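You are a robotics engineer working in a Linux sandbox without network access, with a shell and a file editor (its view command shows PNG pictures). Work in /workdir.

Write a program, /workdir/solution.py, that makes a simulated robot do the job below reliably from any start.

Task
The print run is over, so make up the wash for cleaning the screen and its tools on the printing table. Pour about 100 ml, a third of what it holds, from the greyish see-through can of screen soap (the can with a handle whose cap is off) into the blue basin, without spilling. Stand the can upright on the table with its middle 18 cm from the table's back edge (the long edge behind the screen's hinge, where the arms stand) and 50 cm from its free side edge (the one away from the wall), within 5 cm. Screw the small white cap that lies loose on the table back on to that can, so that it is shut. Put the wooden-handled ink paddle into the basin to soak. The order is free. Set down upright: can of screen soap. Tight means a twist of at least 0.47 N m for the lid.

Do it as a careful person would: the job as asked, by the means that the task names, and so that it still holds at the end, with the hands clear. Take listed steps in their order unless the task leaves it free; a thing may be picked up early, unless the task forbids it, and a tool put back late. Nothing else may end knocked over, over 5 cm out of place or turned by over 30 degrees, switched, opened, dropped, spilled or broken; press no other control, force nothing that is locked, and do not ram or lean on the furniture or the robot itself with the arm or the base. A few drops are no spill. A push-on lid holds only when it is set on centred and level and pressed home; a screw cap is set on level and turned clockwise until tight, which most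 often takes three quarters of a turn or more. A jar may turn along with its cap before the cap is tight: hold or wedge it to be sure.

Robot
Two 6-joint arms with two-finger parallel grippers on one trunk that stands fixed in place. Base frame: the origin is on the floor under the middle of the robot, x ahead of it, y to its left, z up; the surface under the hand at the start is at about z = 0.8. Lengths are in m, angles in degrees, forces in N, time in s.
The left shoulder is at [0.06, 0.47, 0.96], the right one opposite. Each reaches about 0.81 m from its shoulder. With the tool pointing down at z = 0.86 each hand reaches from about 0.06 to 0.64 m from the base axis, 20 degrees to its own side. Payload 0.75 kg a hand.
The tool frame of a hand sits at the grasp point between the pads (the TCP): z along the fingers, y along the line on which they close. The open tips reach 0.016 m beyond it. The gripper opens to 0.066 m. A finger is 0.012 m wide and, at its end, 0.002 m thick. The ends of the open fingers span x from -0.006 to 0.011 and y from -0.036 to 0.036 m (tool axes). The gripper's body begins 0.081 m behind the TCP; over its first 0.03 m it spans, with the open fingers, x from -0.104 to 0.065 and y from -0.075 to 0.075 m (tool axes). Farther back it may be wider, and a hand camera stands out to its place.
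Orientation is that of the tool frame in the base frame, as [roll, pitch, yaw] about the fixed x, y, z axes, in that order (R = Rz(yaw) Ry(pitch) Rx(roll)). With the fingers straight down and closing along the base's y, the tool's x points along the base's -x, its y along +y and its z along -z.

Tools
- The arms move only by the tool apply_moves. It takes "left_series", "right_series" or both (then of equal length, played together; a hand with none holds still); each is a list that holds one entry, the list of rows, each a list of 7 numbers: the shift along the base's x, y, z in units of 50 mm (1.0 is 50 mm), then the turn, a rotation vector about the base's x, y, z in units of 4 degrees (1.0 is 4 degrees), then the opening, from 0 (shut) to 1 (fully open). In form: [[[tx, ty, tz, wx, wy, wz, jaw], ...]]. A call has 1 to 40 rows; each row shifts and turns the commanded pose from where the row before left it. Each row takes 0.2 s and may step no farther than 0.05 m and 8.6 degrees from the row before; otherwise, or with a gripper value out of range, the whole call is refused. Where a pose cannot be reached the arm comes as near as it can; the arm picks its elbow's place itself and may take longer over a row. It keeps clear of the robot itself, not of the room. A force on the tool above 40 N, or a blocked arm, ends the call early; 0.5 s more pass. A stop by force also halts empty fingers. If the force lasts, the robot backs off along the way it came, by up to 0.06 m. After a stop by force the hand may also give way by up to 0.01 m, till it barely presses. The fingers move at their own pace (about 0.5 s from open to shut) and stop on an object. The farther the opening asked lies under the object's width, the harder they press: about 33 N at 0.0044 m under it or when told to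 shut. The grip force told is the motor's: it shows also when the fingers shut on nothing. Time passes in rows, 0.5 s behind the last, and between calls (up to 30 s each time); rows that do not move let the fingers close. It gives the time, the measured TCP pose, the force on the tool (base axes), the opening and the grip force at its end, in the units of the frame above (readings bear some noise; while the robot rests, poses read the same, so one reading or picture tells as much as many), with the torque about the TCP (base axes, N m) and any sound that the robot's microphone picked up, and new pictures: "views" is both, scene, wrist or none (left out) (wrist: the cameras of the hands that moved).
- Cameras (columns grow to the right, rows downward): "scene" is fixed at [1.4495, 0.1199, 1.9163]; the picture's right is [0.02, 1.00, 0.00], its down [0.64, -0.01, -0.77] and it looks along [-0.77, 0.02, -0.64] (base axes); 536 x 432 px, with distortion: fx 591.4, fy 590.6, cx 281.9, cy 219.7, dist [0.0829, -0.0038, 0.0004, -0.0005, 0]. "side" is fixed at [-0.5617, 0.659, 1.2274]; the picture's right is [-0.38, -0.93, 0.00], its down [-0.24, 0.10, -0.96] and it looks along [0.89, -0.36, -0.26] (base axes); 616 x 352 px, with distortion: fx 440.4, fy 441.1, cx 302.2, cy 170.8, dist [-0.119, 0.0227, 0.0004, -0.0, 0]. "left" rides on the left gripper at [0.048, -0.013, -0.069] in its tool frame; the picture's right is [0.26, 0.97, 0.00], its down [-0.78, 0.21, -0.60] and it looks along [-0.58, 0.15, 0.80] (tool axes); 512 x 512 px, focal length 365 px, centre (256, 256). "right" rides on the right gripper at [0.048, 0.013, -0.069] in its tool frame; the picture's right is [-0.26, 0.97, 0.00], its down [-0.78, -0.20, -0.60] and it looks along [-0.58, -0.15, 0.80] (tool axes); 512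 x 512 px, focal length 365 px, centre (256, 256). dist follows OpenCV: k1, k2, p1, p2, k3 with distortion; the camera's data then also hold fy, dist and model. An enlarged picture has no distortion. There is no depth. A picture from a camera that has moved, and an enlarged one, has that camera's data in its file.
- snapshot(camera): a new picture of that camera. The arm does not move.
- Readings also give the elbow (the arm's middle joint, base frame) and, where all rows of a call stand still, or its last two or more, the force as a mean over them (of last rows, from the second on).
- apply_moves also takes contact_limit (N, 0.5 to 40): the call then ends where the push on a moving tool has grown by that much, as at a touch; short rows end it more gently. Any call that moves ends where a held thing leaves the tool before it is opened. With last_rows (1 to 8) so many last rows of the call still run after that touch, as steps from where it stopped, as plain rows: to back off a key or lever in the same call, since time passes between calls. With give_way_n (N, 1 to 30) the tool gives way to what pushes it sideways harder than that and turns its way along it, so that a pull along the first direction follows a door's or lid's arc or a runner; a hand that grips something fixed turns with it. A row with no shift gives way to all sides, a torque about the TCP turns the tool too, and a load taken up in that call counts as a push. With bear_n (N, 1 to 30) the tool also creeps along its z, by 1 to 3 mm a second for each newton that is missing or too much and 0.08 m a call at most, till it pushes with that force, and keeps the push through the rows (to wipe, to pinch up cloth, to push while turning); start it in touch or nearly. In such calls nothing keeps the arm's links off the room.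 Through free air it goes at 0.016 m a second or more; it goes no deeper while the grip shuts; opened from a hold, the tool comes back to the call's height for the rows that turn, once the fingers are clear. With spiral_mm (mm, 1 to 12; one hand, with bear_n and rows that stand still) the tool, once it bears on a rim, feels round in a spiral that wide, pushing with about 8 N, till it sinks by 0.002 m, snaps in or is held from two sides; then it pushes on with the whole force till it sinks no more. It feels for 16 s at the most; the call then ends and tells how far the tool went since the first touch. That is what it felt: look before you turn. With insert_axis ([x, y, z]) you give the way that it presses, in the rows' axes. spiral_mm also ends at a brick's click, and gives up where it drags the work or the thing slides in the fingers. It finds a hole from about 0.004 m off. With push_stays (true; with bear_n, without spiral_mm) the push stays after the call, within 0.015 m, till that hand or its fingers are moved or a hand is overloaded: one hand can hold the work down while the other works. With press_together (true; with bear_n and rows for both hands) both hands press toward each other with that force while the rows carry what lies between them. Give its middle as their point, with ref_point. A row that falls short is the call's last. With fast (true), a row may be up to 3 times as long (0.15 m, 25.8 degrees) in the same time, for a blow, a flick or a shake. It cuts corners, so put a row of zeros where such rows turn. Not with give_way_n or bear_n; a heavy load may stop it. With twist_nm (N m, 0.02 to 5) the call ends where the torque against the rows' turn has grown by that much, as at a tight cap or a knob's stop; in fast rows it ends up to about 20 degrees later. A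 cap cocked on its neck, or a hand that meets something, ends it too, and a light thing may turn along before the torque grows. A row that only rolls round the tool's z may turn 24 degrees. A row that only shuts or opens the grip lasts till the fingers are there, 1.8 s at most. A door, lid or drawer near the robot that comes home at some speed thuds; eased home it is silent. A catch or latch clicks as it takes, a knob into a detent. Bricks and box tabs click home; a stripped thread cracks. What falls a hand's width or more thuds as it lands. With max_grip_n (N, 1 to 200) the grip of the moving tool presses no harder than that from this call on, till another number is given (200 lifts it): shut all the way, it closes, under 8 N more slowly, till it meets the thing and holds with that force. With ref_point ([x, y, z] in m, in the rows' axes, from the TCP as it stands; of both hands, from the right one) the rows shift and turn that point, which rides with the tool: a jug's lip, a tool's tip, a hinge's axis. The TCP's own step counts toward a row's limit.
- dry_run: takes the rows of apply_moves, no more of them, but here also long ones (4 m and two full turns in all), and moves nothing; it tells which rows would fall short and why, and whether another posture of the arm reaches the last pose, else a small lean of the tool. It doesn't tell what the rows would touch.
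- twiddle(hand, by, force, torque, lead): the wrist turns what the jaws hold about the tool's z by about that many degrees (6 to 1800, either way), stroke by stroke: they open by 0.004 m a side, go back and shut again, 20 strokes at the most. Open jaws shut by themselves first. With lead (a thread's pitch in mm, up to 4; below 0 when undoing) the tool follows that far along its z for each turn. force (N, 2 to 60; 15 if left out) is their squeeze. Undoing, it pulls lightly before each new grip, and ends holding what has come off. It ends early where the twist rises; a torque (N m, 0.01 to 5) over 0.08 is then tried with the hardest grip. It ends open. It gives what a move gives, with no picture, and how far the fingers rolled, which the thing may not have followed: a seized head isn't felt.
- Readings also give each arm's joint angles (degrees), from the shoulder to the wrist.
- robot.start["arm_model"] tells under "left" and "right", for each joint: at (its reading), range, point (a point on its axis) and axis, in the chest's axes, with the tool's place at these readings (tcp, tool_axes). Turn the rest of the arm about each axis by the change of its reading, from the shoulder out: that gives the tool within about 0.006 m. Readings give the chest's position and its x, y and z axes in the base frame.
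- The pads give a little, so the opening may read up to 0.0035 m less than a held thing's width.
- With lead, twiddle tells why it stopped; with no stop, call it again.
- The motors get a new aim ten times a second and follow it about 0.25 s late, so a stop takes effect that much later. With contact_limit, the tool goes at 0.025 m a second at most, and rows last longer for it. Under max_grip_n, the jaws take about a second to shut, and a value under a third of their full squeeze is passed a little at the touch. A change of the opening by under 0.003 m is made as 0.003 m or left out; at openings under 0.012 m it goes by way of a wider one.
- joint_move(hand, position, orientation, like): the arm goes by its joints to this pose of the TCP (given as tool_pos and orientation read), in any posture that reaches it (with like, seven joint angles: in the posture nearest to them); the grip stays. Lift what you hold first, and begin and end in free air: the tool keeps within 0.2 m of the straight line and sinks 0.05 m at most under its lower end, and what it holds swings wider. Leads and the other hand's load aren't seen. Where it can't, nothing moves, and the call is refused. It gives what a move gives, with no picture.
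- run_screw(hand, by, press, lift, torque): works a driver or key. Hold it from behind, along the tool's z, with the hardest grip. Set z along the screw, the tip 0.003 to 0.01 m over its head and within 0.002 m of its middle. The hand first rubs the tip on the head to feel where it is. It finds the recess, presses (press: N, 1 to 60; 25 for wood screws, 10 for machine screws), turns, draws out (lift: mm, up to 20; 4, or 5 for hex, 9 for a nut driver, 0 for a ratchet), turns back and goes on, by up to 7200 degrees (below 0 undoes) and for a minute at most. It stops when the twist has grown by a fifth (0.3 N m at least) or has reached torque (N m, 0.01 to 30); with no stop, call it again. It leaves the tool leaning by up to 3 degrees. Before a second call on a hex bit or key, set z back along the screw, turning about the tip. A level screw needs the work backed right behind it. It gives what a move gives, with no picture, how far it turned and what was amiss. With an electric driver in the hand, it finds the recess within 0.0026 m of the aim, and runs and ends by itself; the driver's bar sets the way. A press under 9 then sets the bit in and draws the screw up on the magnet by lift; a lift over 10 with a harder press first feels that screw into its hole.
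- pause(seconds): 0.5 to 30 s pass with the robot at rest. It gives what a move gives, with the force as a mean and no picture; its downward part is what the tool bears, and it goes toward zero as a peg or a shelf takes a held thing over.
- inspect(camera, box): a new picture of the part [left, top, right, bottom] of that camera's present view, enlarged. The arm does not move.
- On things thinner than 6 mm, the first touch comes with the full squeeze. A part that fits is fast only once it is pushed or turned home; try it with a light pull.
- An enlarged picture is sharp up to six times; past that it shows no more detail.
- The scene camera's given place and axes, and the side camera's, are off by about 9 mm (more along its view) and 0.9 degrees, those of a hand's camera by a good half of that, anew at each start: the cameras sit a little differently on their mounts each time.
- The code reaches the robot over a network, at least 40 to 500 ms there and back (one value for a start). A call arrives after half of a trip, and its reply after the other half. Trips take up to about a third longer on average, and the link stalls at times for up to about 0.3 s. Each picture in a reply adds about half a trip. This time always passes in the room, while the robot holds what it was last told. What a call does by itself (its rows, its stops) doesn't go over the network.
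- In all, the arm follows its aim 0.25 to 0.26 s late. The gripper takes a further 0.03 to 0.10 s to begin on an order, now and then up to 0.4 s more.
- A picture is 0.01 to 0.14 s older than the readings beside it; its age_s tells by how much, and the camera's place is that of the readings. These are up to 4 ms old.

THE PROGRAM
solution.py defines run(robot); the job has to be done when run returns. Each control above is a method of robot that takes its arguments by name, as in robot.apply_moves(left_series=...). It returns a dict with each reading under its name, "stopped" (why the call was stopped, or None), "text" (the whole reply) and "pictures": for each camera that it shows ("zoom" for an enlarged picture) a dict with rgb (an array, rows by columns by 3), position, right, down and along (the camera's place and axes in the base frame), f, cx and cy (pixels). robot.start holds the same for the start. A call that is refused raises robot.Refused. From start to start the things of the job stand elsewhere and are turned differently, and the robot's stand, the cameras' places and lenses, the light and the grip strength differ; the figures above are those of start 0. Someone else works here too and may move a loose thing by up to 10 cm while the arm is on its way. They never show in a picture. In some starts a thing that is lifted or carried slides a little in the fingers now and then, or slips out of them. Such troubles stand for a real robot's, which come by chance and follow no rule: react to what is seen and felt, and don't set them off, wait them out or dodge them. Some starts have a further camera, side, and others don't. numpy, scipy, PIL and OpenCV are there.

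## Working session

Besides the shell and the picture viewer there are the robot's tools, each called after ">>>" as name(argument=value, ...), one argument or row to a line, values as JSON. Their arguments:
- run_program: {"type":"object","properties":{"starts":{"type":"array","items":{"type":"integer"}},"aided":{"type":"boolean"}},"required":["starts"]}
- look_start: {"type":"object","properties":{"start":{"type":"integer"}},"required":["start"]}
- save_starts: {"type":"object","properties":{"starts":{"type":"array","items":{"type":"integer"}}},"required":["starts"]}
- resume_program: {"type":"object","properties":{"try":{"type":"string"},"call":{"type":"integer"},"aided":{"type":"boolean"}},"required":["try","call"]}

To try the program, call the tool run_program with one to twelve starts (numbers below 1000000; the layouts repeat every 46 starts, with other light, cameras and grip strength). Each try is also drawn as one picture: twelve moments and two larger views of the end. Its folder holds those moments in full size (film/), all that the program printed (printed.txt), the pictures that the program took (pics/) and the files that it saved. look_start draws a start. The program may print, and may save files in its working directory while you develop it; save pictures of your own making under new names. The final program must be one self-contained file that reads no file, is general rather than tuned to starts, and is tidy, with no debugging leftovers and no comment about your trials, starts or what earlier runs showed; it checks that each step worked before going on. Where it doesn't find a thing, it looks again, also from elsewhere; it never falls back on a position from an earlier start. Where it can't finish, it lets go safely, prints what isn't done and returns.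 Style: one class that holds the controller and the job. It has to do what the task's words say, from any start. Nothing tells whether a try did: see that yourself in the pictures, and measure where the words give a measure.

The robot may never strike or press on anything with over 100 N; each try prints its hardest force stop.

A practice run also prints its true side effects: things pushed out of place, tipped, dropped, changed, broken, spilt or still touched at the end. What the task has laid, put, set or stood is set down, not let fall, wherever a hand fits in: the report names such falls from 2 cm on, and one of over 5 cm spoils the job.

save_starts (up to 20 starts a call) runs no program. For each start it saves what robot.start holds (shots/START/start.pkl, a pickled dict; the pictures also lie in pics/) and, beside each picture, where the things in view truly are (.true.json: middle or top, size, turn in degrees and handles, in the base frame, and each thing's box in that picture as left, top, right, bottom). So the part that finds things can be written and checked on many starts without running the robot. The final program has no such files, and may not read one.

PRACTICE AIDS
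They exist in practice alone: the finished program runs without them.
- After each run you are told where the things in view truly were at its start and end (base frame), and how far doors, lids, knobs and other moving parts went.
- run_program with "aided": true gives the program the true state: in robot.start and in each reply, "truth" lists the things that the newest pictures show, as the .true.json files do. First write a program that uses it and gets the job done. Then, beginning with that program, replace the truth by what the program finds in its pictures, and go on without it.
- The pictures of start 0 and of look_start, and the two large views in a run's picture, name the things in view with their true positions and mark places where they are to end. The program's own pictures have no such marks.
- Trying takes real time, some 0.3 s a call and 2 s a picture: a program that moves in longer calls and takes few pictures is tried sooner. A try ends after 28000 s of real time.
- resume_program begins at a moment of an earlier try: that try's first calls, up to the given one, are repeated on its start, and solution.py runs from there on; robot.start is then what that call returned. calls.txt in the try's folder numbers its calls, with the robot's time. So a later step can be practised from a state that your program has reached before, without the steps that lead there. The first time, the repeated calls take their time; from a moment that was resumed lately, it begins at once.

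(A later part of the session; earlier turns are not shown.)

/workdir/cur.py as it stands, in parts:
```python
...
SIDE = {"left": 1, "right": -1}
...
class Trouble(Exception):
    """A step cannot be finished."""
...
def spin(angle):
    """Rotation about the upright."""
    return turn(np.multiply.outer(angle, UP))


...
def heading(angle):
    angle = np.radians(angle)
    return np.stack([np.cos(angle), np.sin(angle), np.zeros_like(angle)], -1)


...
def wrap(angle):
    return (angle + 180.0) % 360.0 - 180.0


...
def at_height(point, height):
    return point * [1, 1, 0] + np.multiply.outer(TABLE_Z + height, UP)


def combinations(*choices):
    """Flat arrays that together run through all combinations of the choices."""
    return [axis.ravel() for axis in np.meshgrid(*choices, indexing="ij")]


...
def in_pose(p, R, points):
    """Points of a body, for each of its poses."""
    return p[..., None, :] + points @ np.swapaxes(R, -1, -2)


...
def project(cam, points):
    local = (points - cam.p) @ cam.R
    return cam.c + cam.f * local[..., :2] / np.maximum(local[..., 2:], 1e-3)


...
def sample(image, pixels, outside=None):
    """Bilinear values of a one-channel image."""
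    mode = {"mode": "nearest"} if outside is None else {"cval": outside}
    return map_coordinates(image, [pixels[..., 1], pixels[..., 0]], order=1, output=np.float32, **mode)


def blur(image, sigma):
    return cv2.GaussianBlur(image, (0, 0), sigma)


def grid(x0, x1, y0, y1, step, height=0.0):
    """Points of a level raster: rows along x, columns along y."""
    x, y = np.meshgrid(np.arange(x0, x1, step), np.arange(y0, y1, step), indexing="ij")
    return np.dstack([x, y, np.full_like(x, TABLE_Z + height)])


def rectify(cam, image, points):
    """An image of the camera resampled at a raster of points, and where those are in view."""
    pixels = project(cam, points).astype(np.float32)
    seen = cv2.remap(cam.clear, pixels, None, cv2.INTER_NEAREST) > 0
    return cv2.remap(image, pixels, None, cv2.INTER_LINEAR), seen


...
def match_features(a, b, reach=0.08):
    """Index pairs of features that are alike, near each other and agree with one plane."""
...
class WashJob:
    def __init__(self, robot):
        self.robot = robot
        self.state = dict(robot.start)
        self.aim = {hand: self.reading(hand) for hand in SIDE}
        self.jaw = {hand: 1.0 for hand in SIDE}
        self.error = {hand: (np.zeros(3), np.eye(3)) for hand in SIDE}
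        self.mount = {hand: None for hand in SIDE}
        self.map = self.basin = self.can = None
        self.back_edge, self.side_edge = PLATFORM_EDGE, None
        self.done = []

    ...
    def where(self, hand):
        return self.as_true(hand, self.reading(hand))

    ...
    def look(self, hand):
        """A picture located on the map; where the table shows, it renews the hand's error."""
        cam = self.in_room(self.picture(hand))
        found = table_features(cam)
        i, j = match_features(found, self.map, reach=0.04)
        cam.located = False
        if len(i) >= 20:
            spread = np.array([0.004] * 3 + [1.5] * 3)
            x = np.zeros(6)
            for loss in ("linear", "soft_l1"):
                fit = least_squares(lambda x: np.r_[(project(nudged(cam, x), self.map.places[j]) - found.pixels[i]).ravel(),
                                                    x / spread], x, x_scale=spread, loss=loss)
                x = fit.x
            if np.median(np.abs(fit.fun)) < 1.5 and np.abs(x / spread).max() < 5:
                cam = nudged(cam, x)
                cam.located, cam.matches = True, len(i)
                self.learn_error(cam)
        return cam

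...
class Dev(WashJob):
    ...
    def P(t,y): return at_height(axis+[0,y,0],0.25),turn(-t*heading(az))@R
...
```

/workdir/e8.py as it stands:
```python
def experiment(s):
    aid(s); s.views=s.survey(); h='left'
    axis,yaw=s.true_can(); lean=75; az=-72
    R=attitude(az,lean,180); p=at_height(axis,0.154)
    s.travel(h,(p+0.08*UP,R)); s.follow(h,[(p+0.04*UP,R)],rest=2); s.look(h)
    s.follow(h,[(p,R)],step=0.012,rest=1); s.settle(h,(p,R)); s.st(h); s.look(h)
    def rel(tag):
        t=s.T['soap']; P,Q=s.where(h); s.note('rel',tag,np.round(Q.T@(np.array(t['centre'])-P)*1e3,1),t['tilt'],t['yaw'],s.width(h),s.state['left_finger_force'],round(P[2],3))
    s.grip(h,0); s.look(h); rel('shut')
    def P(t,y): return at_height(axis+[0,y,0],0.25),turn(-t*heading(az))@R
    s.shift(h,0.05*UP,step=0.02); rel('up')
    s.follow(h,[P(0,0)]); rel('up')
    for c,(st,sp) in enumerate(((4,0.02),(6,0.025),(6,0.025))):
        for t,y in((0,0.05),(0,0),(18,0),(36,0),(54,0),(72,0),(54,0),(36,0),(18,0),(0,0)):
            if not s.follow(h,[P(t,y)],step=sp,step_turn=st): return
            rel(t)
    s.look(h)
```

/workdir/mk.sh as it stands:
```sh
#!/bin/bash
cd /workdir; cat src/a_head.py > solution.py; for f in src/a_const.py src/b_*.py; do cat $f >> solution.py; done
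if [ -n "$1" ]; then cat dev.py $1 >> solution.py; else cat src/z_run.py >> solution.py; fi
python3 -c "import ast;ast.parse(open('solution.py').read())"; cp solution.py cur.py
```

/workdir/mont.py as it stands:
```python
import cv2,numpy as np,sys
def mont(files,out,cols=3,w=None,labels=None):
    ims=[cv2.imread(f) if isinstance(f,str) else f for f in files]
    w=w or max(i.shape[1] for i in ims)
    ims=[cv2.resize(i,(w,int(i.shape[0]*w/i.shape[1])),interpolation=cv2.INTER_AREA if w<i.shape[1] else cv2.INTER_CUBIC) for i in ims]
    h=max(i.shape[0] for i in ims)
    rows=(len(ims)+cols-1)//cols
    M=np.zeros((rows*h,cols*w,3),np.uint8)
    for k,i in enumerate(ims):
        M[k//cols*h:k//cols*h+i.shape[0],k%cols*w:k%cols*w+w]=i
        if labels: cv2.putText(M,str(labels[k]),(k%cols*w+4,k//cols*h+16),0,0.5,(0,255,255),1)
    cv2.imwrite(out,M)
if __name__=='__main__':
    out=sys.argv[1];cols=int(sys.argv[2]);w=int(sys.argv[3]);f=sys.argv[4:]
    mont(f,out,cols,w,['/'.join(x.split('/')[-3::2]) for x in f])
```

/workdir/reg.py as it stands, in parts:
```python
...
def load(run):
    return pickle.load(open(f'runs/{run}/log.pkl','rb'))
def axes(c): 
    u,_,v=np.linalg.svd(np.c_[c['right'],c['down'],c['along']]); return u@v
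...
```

View /workdir/v/a.png

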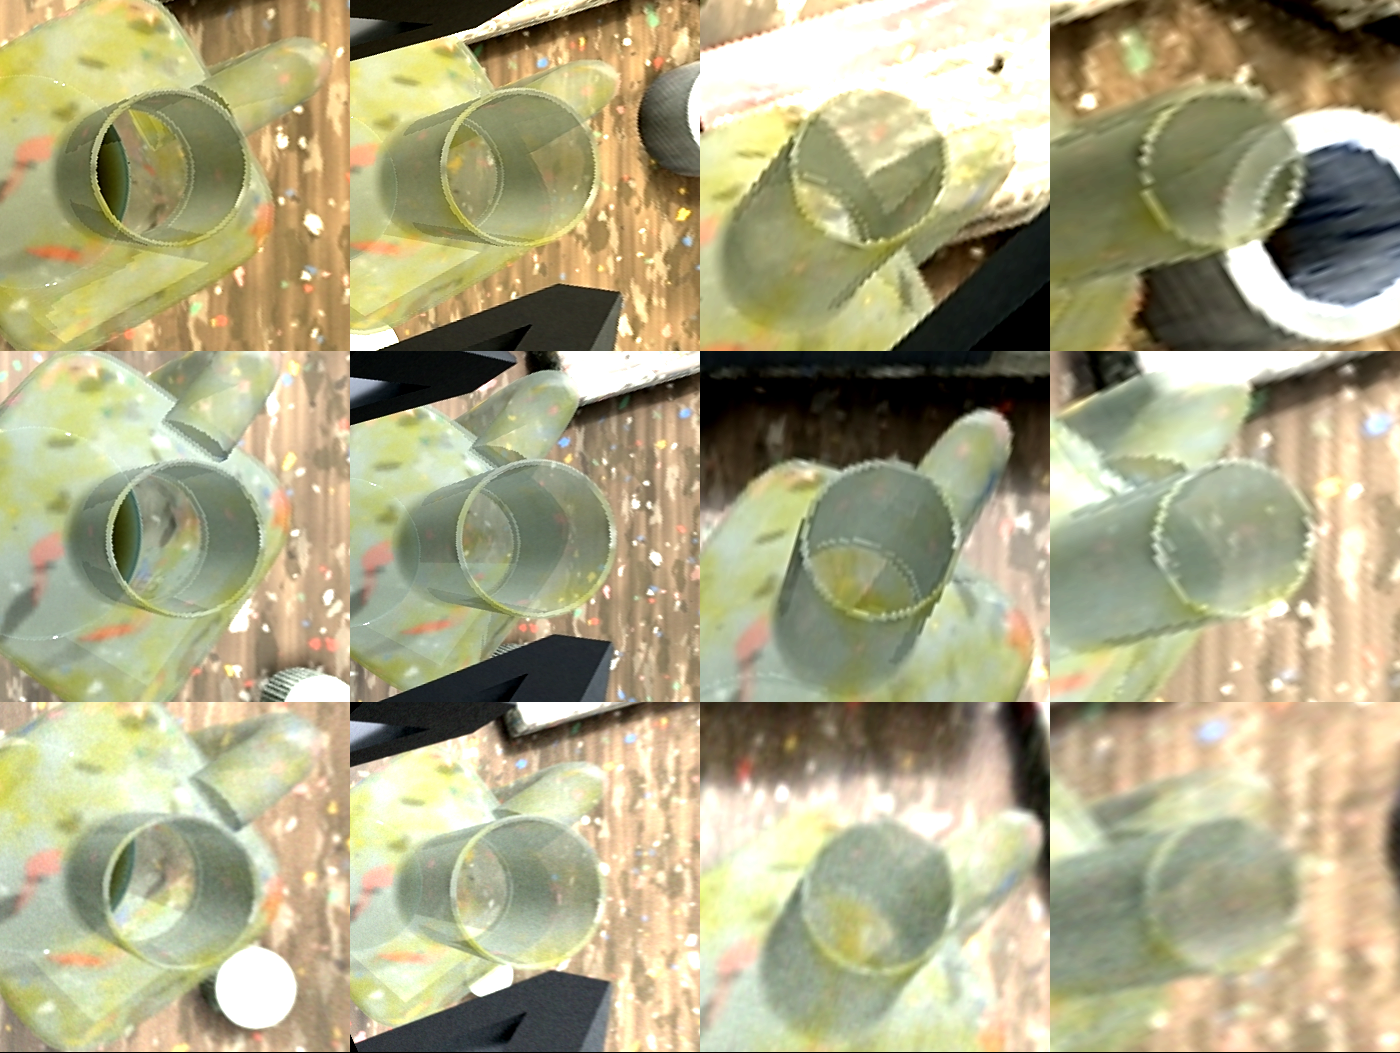

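```bash
cd /workdir && cat > q6.py <<'E'
import pickle,sys,numpy as np,time
from cur import *
from mont import mont
ims=[]
for st in (13,14,30,34):
  L=pickle.load(open(f'runs/012_start{st}/log.pkl','rb'))
  T={x['name'].split()[-1]:x for x in L['start']['truth']}; T.update({k:v for k,v in L['vars']['T'].items() if k not in T})
  V=L['vars']['views']; base={}
  for h in SIDE:
    a=[]
    for c in V:
      if c.hand==h:
        im,seen=rectify(c,np.log(c.rgb+8.).astype(np.float32),grid(.34,.56,-.3,.15,.004)); a.append(im[seen])
    base[h]=np.median(np.vstack(a),0); print(st,h,np.round(np.exp(base[h])),[np.round(np.exp(np.median(x,0)[1])) for x in a if len(x)>50])
  def col(P):
    out=[]
    for c in V:
      im,seen=rectify(c,(np.log(c.rgb+8.)-base[c.hand]).astype(np.float32),P[None]); 
      out.append(im[seen])
    v=np.vstack(out); f=np.c_[v[:,1],v[:,1]-v[:,0],v[:,1]-v[:,2]]
    return ' '.join('%5.2f/%5.2f/%5.2f |'%tuple(np.percentile(f[:,k],[10,50,90])) for k in range(3))
  rng=np.random.default_rng(0); u=rng.uniform(-1,1,(300,3))
  t=T['soap']; ax=at_height(np.array(t['centre'])-0.0145*heading(t['yaw']),0)
  print(' can   ',col(ax+[0,0,.065]+u*[.028,.028,.055]))
  print(' handle',col(ax+(np.array([.061,0,.115])+u*[.002,.002,.015])@spin(t['yaw']).T))
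  print(' table ',col(np.array([.42,-.22,.8])+u*[.08,.05,0]))
  print(' floor ',col(np.array([.22,0,.8])+u*[.02,.2,0]))
  print(' basin ',col(at_height(np.array(T['basin']['centre']),.113)+u*[.09,.09,0]))
  print(' cap   ',col(at_height(np.array(T['lid']['centre']),.016)+u*[.008,.008,0]))
  t=T['paddle']
  for sx in (-.075,.075): print(' pad',sx,col(at_height(np.array(t['centre']),.01)+(np.array([sx,0,0])+u*[.02,.003,0])@spin(t['yaw']).T))
  c=V[1]; P=np.array(t['centre'])+(grid(-.13,.13,-.03,.03,.0004,0)-[0,0,.8])@spin(t['yaw']).T
  P[...,2]=.812
  for c in (V[1],V[5]): ims.append(rectify(c,c.rgb,P)[0].transpose(1,0,2)[...,::-1].copy())
print(t)
mont(ims,'v/a.png',2)
E
python3 q6.py
```

```text
13 left [119. 107.  87.] [np.float32(118.0), np.float32(105.0), np.float32(104.0)]
13 right [130. 115.  97.] [np.float32(118.0), np.float32(117.0), np.float32(120.0), np.float32(106.0)]
 can    -0.25/-0.07/ 0.10 |  0.06/ 0.10/ 0.13 | -0.06/ 0.02/ 0.17 |
 handle -0.24/-0.10/ 0.10 |  0.07/ 0.09/ 0.13 | -0.05/-0.01/ 0.05 |
 table  -0.08/ 0.03/ 0.16 | -0.04/-0.01/ 0.02 | -0.02/ 0.01/ 0.03 |
 floor  -1.19/-0.34/-0.08 |  0.11/ 0.14/ 0.20 | -0.13/-0.10/-0.07 |
 basin  -0.13/ 0.06/ 0.49 |  0.22/ 0.31/ 0.37 | -0.41/-0.36/-0.33 |
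 cap     0.57/ 0.63/ 0.65 |  0.10/ 0.13/ 0.13 | -0.08/-0.06/-0.05 |
 pad -0.075  0.26/ 0.32/ 0.37 | -0.12/-0.07/-0.01 | -0.07/ 0.07/ 0.18 |
 pad 0.075  0.63/ 0.74/ 0.79 |  0.05/ 0.05/ 0.08 | -0.09/-0.00/ 0.03 |
14 left [115. 102.  82.] [np.float32(109.0), np.float32(112.0), np.float32(94.0)]
14 right [124. 113.  92.] [np.float32(126.0), np.float32(111.0), np.float32(108.0), np.float32(116.0)]
 can    -0.25/-0.10/ 0.09 |  0.07/ 0.12/ 0.14 | -0.05/ 0.04/ 0.20 |
 handle -0.24/-0.14/ 0.09 |  0.08/ 0.12/ 0.14 | -0.06/-0.02/ 0.04 |
 table  -0.10/ 0.04/ 0.20 | -0.04/-0.01/ 0.03 | -0.03/ 0.01/ 0.04 |
 floor  -1.17/-0.29/-0.12 |  0.12/ 0.15/ 0.20 | -0.13/-0.10/-0.08 |
 basin  -0.29/ 0.02/ 0.40 |  0.24/ 0.34/ 0.42 | -0.40/-0.36/-0.32 |
 cap     0.56/ 0.58/ 0.67 |  0.11/ 0.12/ 0.13 | -0.08/-0.07/-0.06 |
 pad -0.075  0.26/ 0.32/ 0.40 | -0.10/-0.09/-0.03 | -0.02/ 0.14/ 0.18 |
 pad 0.075  0.64/ 0.72/ 0.83 |  0.07/ 0.08/ 0.09 | -0.02/ 0.02/ 0.03 |
30 left [120. 112. 100.] [np.float32(113.0), np.float32(106.0), np.float32(116.0)]
30 right [140. 134. 122.] [np.float32(148.0), np.float32(138.0), np.float32(127.0), np.float32(133.0)]
 can    -0.23/-0.11/ 0.08 |  0.07/ 0.11/ 0.13 | -0.05/ 0.04/ 0.20 |
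 handle -0.33/-0.22/ 0.03 |  0.10/ 0.12/ 0.14 | -0.05/-0.00/ 0.07 |
 table  -0.08/ 0.04/ 0.18 | -0.03/-0.01/ 0.02 | -0.02/ 0.01/ 0.03 |
 floor  -1.18/-0.32/-0.16 |  0.12/ 0.15/ 0.18 | -0.14/-0.11/-0.09 |
 basin  -0.27/ 0.04/ 0.45 |  0.25/ 0.33/ 0.40 | -0.40/-0.35/-0.31 |
 cap     0.52/ 0.64/ 0.71 |  0.11/ 0.12/ 0.12 | -0.07/-0.06/-0.05 |
 pad -0.075  0.23/ 0.28/ 0.32 | -0.11/-0.10/-0.07 |  0.05/ 0.13/ 0.16 |
 pad 0.075  0.59/ 0.68/ 0.73 |  0.04/ 0.05/ 0.09 | -0.06/ 0.02/ 0.04 |
34 left [123. 117. 102.] [np.float32(123.0), np.float32(121.0), np.float32(112.0)]
34 right [150. 131. 116.] [np.float32(132.0), np.float32(143.0), np.float32(131.0), np.float32(120.0)]
 can    -0.25/-0.08/ 0.10 |  0.05/ 0.10/ 0.13 | -0.06/ 0.01/ 0.17 |
 handle -0.21/-0.09/ 0.13 |  0.06/ 0.09/ 0.13 | -0.05/-0.01/ 0.05 |
 table  -0.09/ 0.01/ 0.15 | -0.05/-0.01/ 0.03 | -0.03/ 0.01/ 0.03 |
 floor  -1.12/-0.32/-0.08 |  0.11/ 0.14/ 0.19 | -0.15/-0.11/-0.08 |
 basin  -0.12/ 0.11/ 0.50 |  0.22/ 0.31/ 0.36 | -0.40/-0.36/-0.32 |
 cap     0.55/ 0.63/ 0.65 |  0.09/ 0.12/ 0.13 | -0.08/-0.07/-0.05 |
 pad -0.075  0.32/ 0.34/ 0.37 | -0.13/-0.12/-0.08 |  0.01/ 0.10/ 0.13 |
 pad 0.075  0.61/ 0.69/ 0.76 |  0.03/ 0.08/ 0.13 | -0.08/-0.00/ 0.03 |
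{'name': 'ink paddle', 'centre': [0.31, 0.072, 0.806], 'size': [0.22, 0.036, 0.012], 'yaw': -95.0, 'tilt': 0, 'foot_top_z': [0.8, 0.812]}
```

View /workdir/v/a.png

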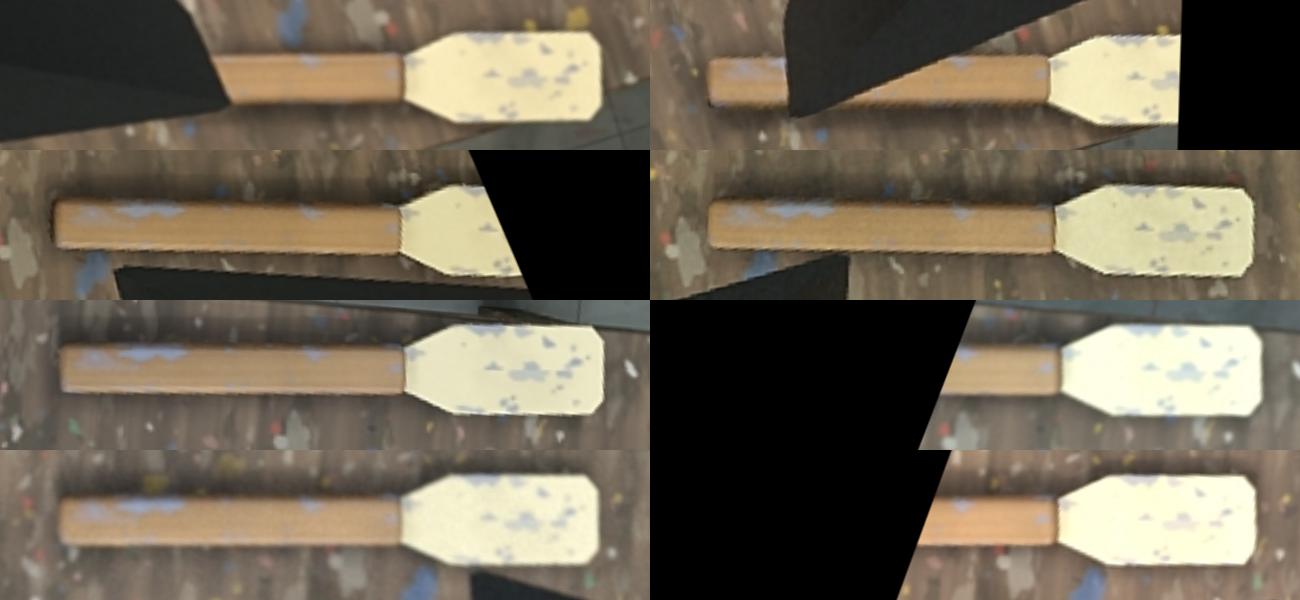

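```bash
cd /workdir && git init -q 2>/dev/null; mv src/b_motion.py src/b_1motion.py; cat > src/a_const.py <<'E'


def best_of(score, start, reach, step, rounds=3):
    """A grid search that closes in on the best parameters; gives them and their score."""
    best, reach, step = (np.array(values, float) for values in (start, reach, step))
    for _ in range(rounds):
        offsets = [size * np.arange(-count, count + 1) for size, count in zip(step, np.round(reach / step))]
        trials = best + np.column_stack(combinations(*offsets))
        scores = np.concatenate([score(part) for part in np.array_split(trials, len(trials) // 2000 + 1)])
        best, reach, step = trials[scores.argmax()], np.minimum(reach, step), step / 2
    return best, scores.max()


def mosaic(cams, channel, points):
    """The mean of a channel of several pictures at a level raster, and where any of them shows it."""
    total, weight = np.zeros((2, *points.shape[:2]), np.float32)
    for cam in cams:
        values, seen = rectify(cam, getattr(cam, channel), points)
        share = seen * ((cam.p[2] - points[..., 2]) / np.linalg.norm(points - cam.p, axis=2)) ** 4
        total += share * values
        weight += share
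    return total / (weight + 1e-6), weight > 0.01


def match_flat(image, points, pattern, size, angles=(0,)):
    """Place, turn and likeness of the best fit of a flat pattern to a level raster."""
    step = points[1, 0, 0] - points[0, 0, 0]
    steps = step * np.arange(-round(size / step), round(size / step) + 1)
    local = np.dstack([*np.meshgrid(steps, steps, indexing="ij"), np.zeros((len(steps),) * 2)])
    best = None
    for angle in angles:
        along, across, _ = np.moveaxis(local @ spin(angle), 2, 0)
        values, used = pattern(along, across)
        weights = (used / used.sum()).astype(np.float32)
        values = (values - (values * weights).sum()).astype(np.float32)
        values /= np.sqrt((values**2 * weights).sum())
        cross, mean, square = (cv2.filter2D(source, -1, kernel, borderType=cv2.BORDER_CONSTANT)
                               for source, kernel in ((image, values * weights), (image, weights), (image**2, weights)))
        likeness = cross / np.sqrt(np.maximum(square - mean**2, 0) + 0.01)
        if best is None or likeness.max() > best[2]:
            best = at_height(points.reshape(-1, 3)[likeness.argmax()], 0), angle, likeness.max()
    return best


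def disc(radius, border):
    return lambda u, v: (1.0 * (np.hypot(u, v) < radius), np.hypot(u, v) < radius + border)


def paddle_pattern(along, across):
    """The paddle's brightness: a light handle and a lighter blade."""
    half = np.interp(along, [0.031, 0.052], [0.010, 0.018])
    inside = (np.abs(along) < PADDLE_HALF) & (np.abs(across) < half)
    return inside * np.where(along > 0.031, 1.0, 0.55), (np.abs(along) < PADDLE_HALF + 0.012) & (np.abs(across) < half + 0.012)


def contrast(cam, image, bright, dark, scale):
    """How much brighter a picture is at points than at their partners, from -1 to 1 (points on the last axis)."""
    a, b = project(cam, bright), project(cam, dark)
    seen = sample(cam.clear, a, 0) * sample(cam.clear, b, 0)
    return (seen * np.tanh((sample(image, a) - sample(image, b)) / scale)).mean(-1)


def rim_score(cam, centres, axes=np.eye(3)):
    """How well the thin bright rim of the can's mouth shows round each centre."""
    spokes = heading(np.arange(0, 360, 7.5)) @ axes.T
    gap = max(0.0012, 1.6 * np.linalg.norm(centres[0] - cam.p) / cam.f)
    rim = centres[:, None] + RIM_RADIUS * spokes
    return sum(contrast(cam, cam.shade, rim, rim + side * gap * spokes, 0.05) for side in (-1, 1)) / 2


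# The things of the job and the strip of table that is free for them.
BASIN_RADIUS, BASIN_FLOOR, BASIN_HEIGHT = 0.15, 0.105, 0.113
CAN_HEIGHT, RIM_RADIUS = 0.163, 0.0152
CAP_RADIUS, CAP_HEIGHT = 0.019, 0.016
PADDLE_HALF = 0.11
# Points just inside the can's outline; its handle lies on the x side.
CAN_POINTS = np.array([[*(reach * heading(angle))[:2], z] for z in (0.006, 0.045, 0.085, 0.117)
                       for angle, reach in zip(range(0, 360, 45), (0.039, 0.049) * 4)]
                      + [[*(0.013 * heading(angle))[:2], 0.16] for angle in range(0, 360, 90)])
HANDLE_POINTS = np.array([[x, 0, z] for x, z in ((0.04, 0.139), (0.048, 0.138), (0.056, 0.135), (0.062, 0.129),
                                                 (0.064, 0.12), (0.064, 0.11), (0.064, 0.1), (0.06, 0.09))])
PLATFORM_EDGE, FREE_DEPTH = 0.22, 0.29
# Places from which the left hand looks over the table (x, y, z, heading, lean); the right one mirrors them.
SURVEY = [(0.26, 0.36, 1.16, -10, -12), (0.28, 0.12, 1.12, -15, -8), (0.40, 0.14, 1.07, -30, -8),
          (0.45, 0.30, 1.08, -75, -5)]

E
cat > src/b_2sight.py <<'E'
    # ---- finding the things ----

    def learn_colour(self, cams):
        """Take the table's colour in each camera as the measure for all other colours."""
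        points = grid(0.34, 0.56, -0.3, 0.15, 0.004)
        for hand in SIDE:
            flats = [rectify(cam, cam.rgb, points) for cam in cams if cam.hand == hand]
            self.table_colour[hand] = np.median(np.vstack([flat[seen] for flat, seen in flats]), 0)

    def tinted(self, cam):
        """Add to a picture how bright, wood-brown, olive and blue each pixel is."""
        light = np.log((blur(cam.rgb.astype(np.float32), 0.6) + 8) / (self.table_colour[cam.hand] + 8)).astype(np.float32)
        red, green, blue = np.moveaxis(blur(light, 1.0), 2, 0)
        cam.shade = light.mean(2)
        cam.bright = np.clip(light[..., :2].mean(2), -0.15, 0.8)
        cam.wood = np.clip((0.06 - (green - red)) / 0.04, -1, 1)
        cam.olive = np.clip(np.minimum.reduce([(green - red - 0.045) / 0.04, (green - blue + 0.09) / 0.04,
                                               (0.4 - green) / 0.1]), -1, 1) * cam.clear
        cam.blue = np.clip((blue - green - 0.2) / 0.1, -1, 1)
        return cam

    def find_edges(self, cams):
        """The table's back edge and its free side edge: where the brown wood begins."""
        def rise(profile, places):
            steps = np.convolve(profile, [1] * 20 + [-1] * 20, "valid") / 40
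            if steps.max() < 0.4:
                raise Trouble("an edge of the table is not to be seen")
            return places[steps.argmax() + 20]

        points = grid(0.12, 0.5, -0.3, 0.2, 0.002)
        self.back_edge = rise(mosaic(cams, "wood", points)[0].mean(1), points[:, 0, 0])
        points = grid(self.back_edge + 0.02, self.back_edge + 0.2, -0.75, -0.15, 0.002)
        self.side_edge = rise(mosaic(cams, "wood", points)[0].mean(0), points[0, :, 1])

    def table_raster(self, step, height):
        return grid(self.back_edge - 0.04, self.back_edge + 0.4, self.side_edge + 0.02, self.side_edge + 1.15, step, height)

    def find_basin(self, cams):
        points = self.table_raster(0.003, BASIN_HEIGHT)
        place, _, likeness = match_flat(mosaic(cams, "blue", points)[0], points, disc(BASIN_RADIUS, 0.025), 0.18)
        self.scores["basin"] = likeness
        return place if likeness > 0.5 else None

    def find_paddle(self, cams):
        """The paddle's middle and the heading of its blade."""
        points = self.table_raster(0.003, 0.012)
        place, yaw, _ = match_flat(mosaic(cams, "bright", points)[0], points, paddle_pattern, 0.125, range(0, 360, 4))
        return self.refine_paddle(cams, SimpleNamespace(place=place, yaw=yaw))

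    def refine_paddle(self, cams, guess):
        x, y, _ = guess.place
        points = grid(x - 0.14, x + 0.14, y - 0.14, y + 0.14, 0.0012, 0.012)
        place, yaw, likeness = match_flat(mosaic(cams, "bright", points)[0], points, paddle_pattern, 0.125,
                                          guess.yaw + np.arange(-5, 6))
        self.scores["paddle"] = likeness
        return SimpleNamespace(place=place, yaw=yaw) if likeness > 0.6 else None

    def find_cap(self, cams, near=None):
        if near is None:
            points = self.table_raster(0.0015, CAP_HEIGHT)
        else:
            points = grid(near[0] - 0.05, near[0] + 0.05, near[1] - 0.05, near[1] + 0.05, 0.0004, CAP_HEIGHT)
        place, _, likeness = match_flat(mosaic(cams, "bright", points)[0], points, disc(CAP_RADIUS, 0.008), 0.028)
        self.scores["cap"] = likeness
        return place if likeness > 0.7 else None

    def find_can(self, cams):
        """The place of the can's axis and the heading of its handle, from its outline in several pictures."""
        def olive(x, model):
            points = in_pose(at_height(x, 0), spin(x[:, 2]), model)
            return sum(sample(cam.olive, project(cam, points), 0) for cam in cams).mean(-1)

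        middle = [self.back_edge + 0.2, self.side_edge + 0.5, 0]
        x, _ = best_of(lambda x: olive(x, CAN_POINTS * [0.8, 0.8, 1]), middle, [0.2, 0.45, 0], [0.01, 0.01, 1], 1)
        x, score = best_of(lambda x: olive(x, CAN_POINTS) + 0.6 * olive(x, HANDLE_POINTS), x, [0.015, 0.015, 180],
                           [0.003, 0.003, 7.5])
        self.scores["can"] = score
        return SimpleNamespace(place=at_height(x, 0), yaw=x[2]) if score > 1.5 else None

    def find_mouth(self, cam, guess, reach, depth, axes=np.eye(3)):
        """The middle of the can's mouth, sought round a guess: across its plane and along the line of sight."""
        sight = (guess - cam.p) / np.linalg.norm(guess - cam.p)
        ways = np.array([axes[:, 0], axes[:, 1], sight])
        x, score = best_of(lambda x: rim_score(cam, guess + x @ ways, axes), np.zeros(3), [reach, reach, depth],
                           [0.001, 0.001, 0.004], 4)
        self.scores["mouth"] = score
        return guess + x @ ways if score > 0.3 else None

E
python3 - <<'E'
import re
p='/workdir/src/b_1motion.py'; s=open(p).read()
s=s.replace('''        self.map = self.basin = self.can = None
''','''        self.table_colour, self.scores = {}, {}
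        self.map = self.basin = self.can = self.cap = self.paddle = None
''')
s=s.replace('match_features(found, self.map, reach=0.04)','match_features(found, self.map)')
s=s.replace('spread = np.array([0.004] * 3 + [1.5] * 3)','spread = np.array([0.008] * 3 + [2.5] * 3)')
s=s.replace('if np.median(np.abs(fit.fun)) < 1.5 and np.abs(x / spread).max() < 5:','if np.median(np.abs(fit.fun)) < 1.0 and np.abs(x / spread).max() < 6:')
open(p,'w').write(s)
E
./mk.sh e8.py; cat > off.py <<'E'
import pickle,sys,numpy as np,time,glob
from cur import *
from mont import mont
def load(run):
    L=pickle.load(open(run+'/log.pkl','rb'))
    s=WashJob.__new__(WashJob); s.table_colour={}; s.scores={}; vars(s).update(L['vars'])
    T={}
    for r in [L['start']]+[r for n,a,r in L['log'][:21]]:
        for x in r.get('truth',[]): T.setdefault(x['name'].split()[-1],x)
    return s,L,T
E
cat > q7.py <<'E'
from off import *
for run in sum([sorted(glob.glob(a)) for a in sys.argv[1:]],[]):
    s,L,T=load(run); V=s.views; t0=time.time()
    s.learn_colour(V); [s.tinted(c) for c in V]; s.find_edges(V); k=T['table']['top']
    b=s.find_basin(V); p=s.find_paddle(V); cap=s.find_cap(V); can=s.find_can(V)
    t=T['soap']; ax=np.array(t['centre'])-0.0145*heading(t['yaw'])
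    mm=lambda a,b: None if a is None else np.round((a-b)[:2]*1e3).astype(int)
    print(run[5:],'edge',round((s.back_edge-k[0]+.125)*1e3),round((s.side_edge-k[1]+.6)*1e3),'basin',mm(b,T['basin']['centre']),'pad',p and (mm(p.place,T['paddle']['centre']),round(wrap(p.yaw-T['paddle']['yaw']))),
      'cap',mm(cap,T['lid']['centre']) if 'lid' in T else cap,'can',can and (mm(can.place,ax),round(wrap(can.yaw-t['yaw']))),' '.join('%.2f'%v for v in s.scores.values()),round(time.time()-t0,1))
    if len(sys.argv)==2 and '012' in run:
      for k,c in L['cams'][:3]:
        s.tinted(c); t0=time.time(); m=s.find_mouth(c,at_height(ax,.163),0.012,0.016); print('   ',m is not None and np.round((m-at_height(ax,.163))*1e3,1),round(s.scores['mouth'],2),round(time.time()-t0,2))
E
python3 q7.py 'runs/012*' | sed 's/array//g'
```

```text
012_start13 edge -2 6 basin [ 2 -3] pad (([-1,  2]), 0) cap [-3  1] can (([-2, -1]), 2) 0.88 0.90 0.91 6.38 1.5
    [-9.8 -3.6  0.9] 0.32 0.1
    [10.3  9.1 11.4] 0.34 0.1
    False 0.27 0.1
012_start14 edge 2 0 basin [-7 -3] pad (([ 3, -2]), 1) cap [ 3 -1] can (([0, 1]), -4) 0.76 0.89 0.93 7.85 1.5
    [1.7 1.4 1.7] 0.66 0.1
    [1.9 2.2 1.4] 0.73 0.1
    [1.9 1.8 1.4] 0.43 0.1
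012_start30 edge -2 -2 basin [-4 -6] pad (([-2, -3]), 0) cap [-1 -3] can (([-5, -3]), 4) 0.89 0.90 0.92 6.13 1.5
    [-1.8 -0.9  3.1] 0.64 0.1
    [-2.3 -2.1  0.4] 0.84 0.1
    [ 3.  -6.7 -7.8] 0.31 0.1
012_start34 edge -2 2 basin [-2 -6] pad (([-1, -2]), -1) cap [-3 -2] can (([-4,  1]), -6) 0.87 0.88 0.91 5.24 1.5
    [-2.6 -1.4  0.9] 0.56 0.1
    [-2.9 -2.  -0.7] 0.7 0.1
    [ 3.7 -0.1  0. ] 0.45 0.1
```

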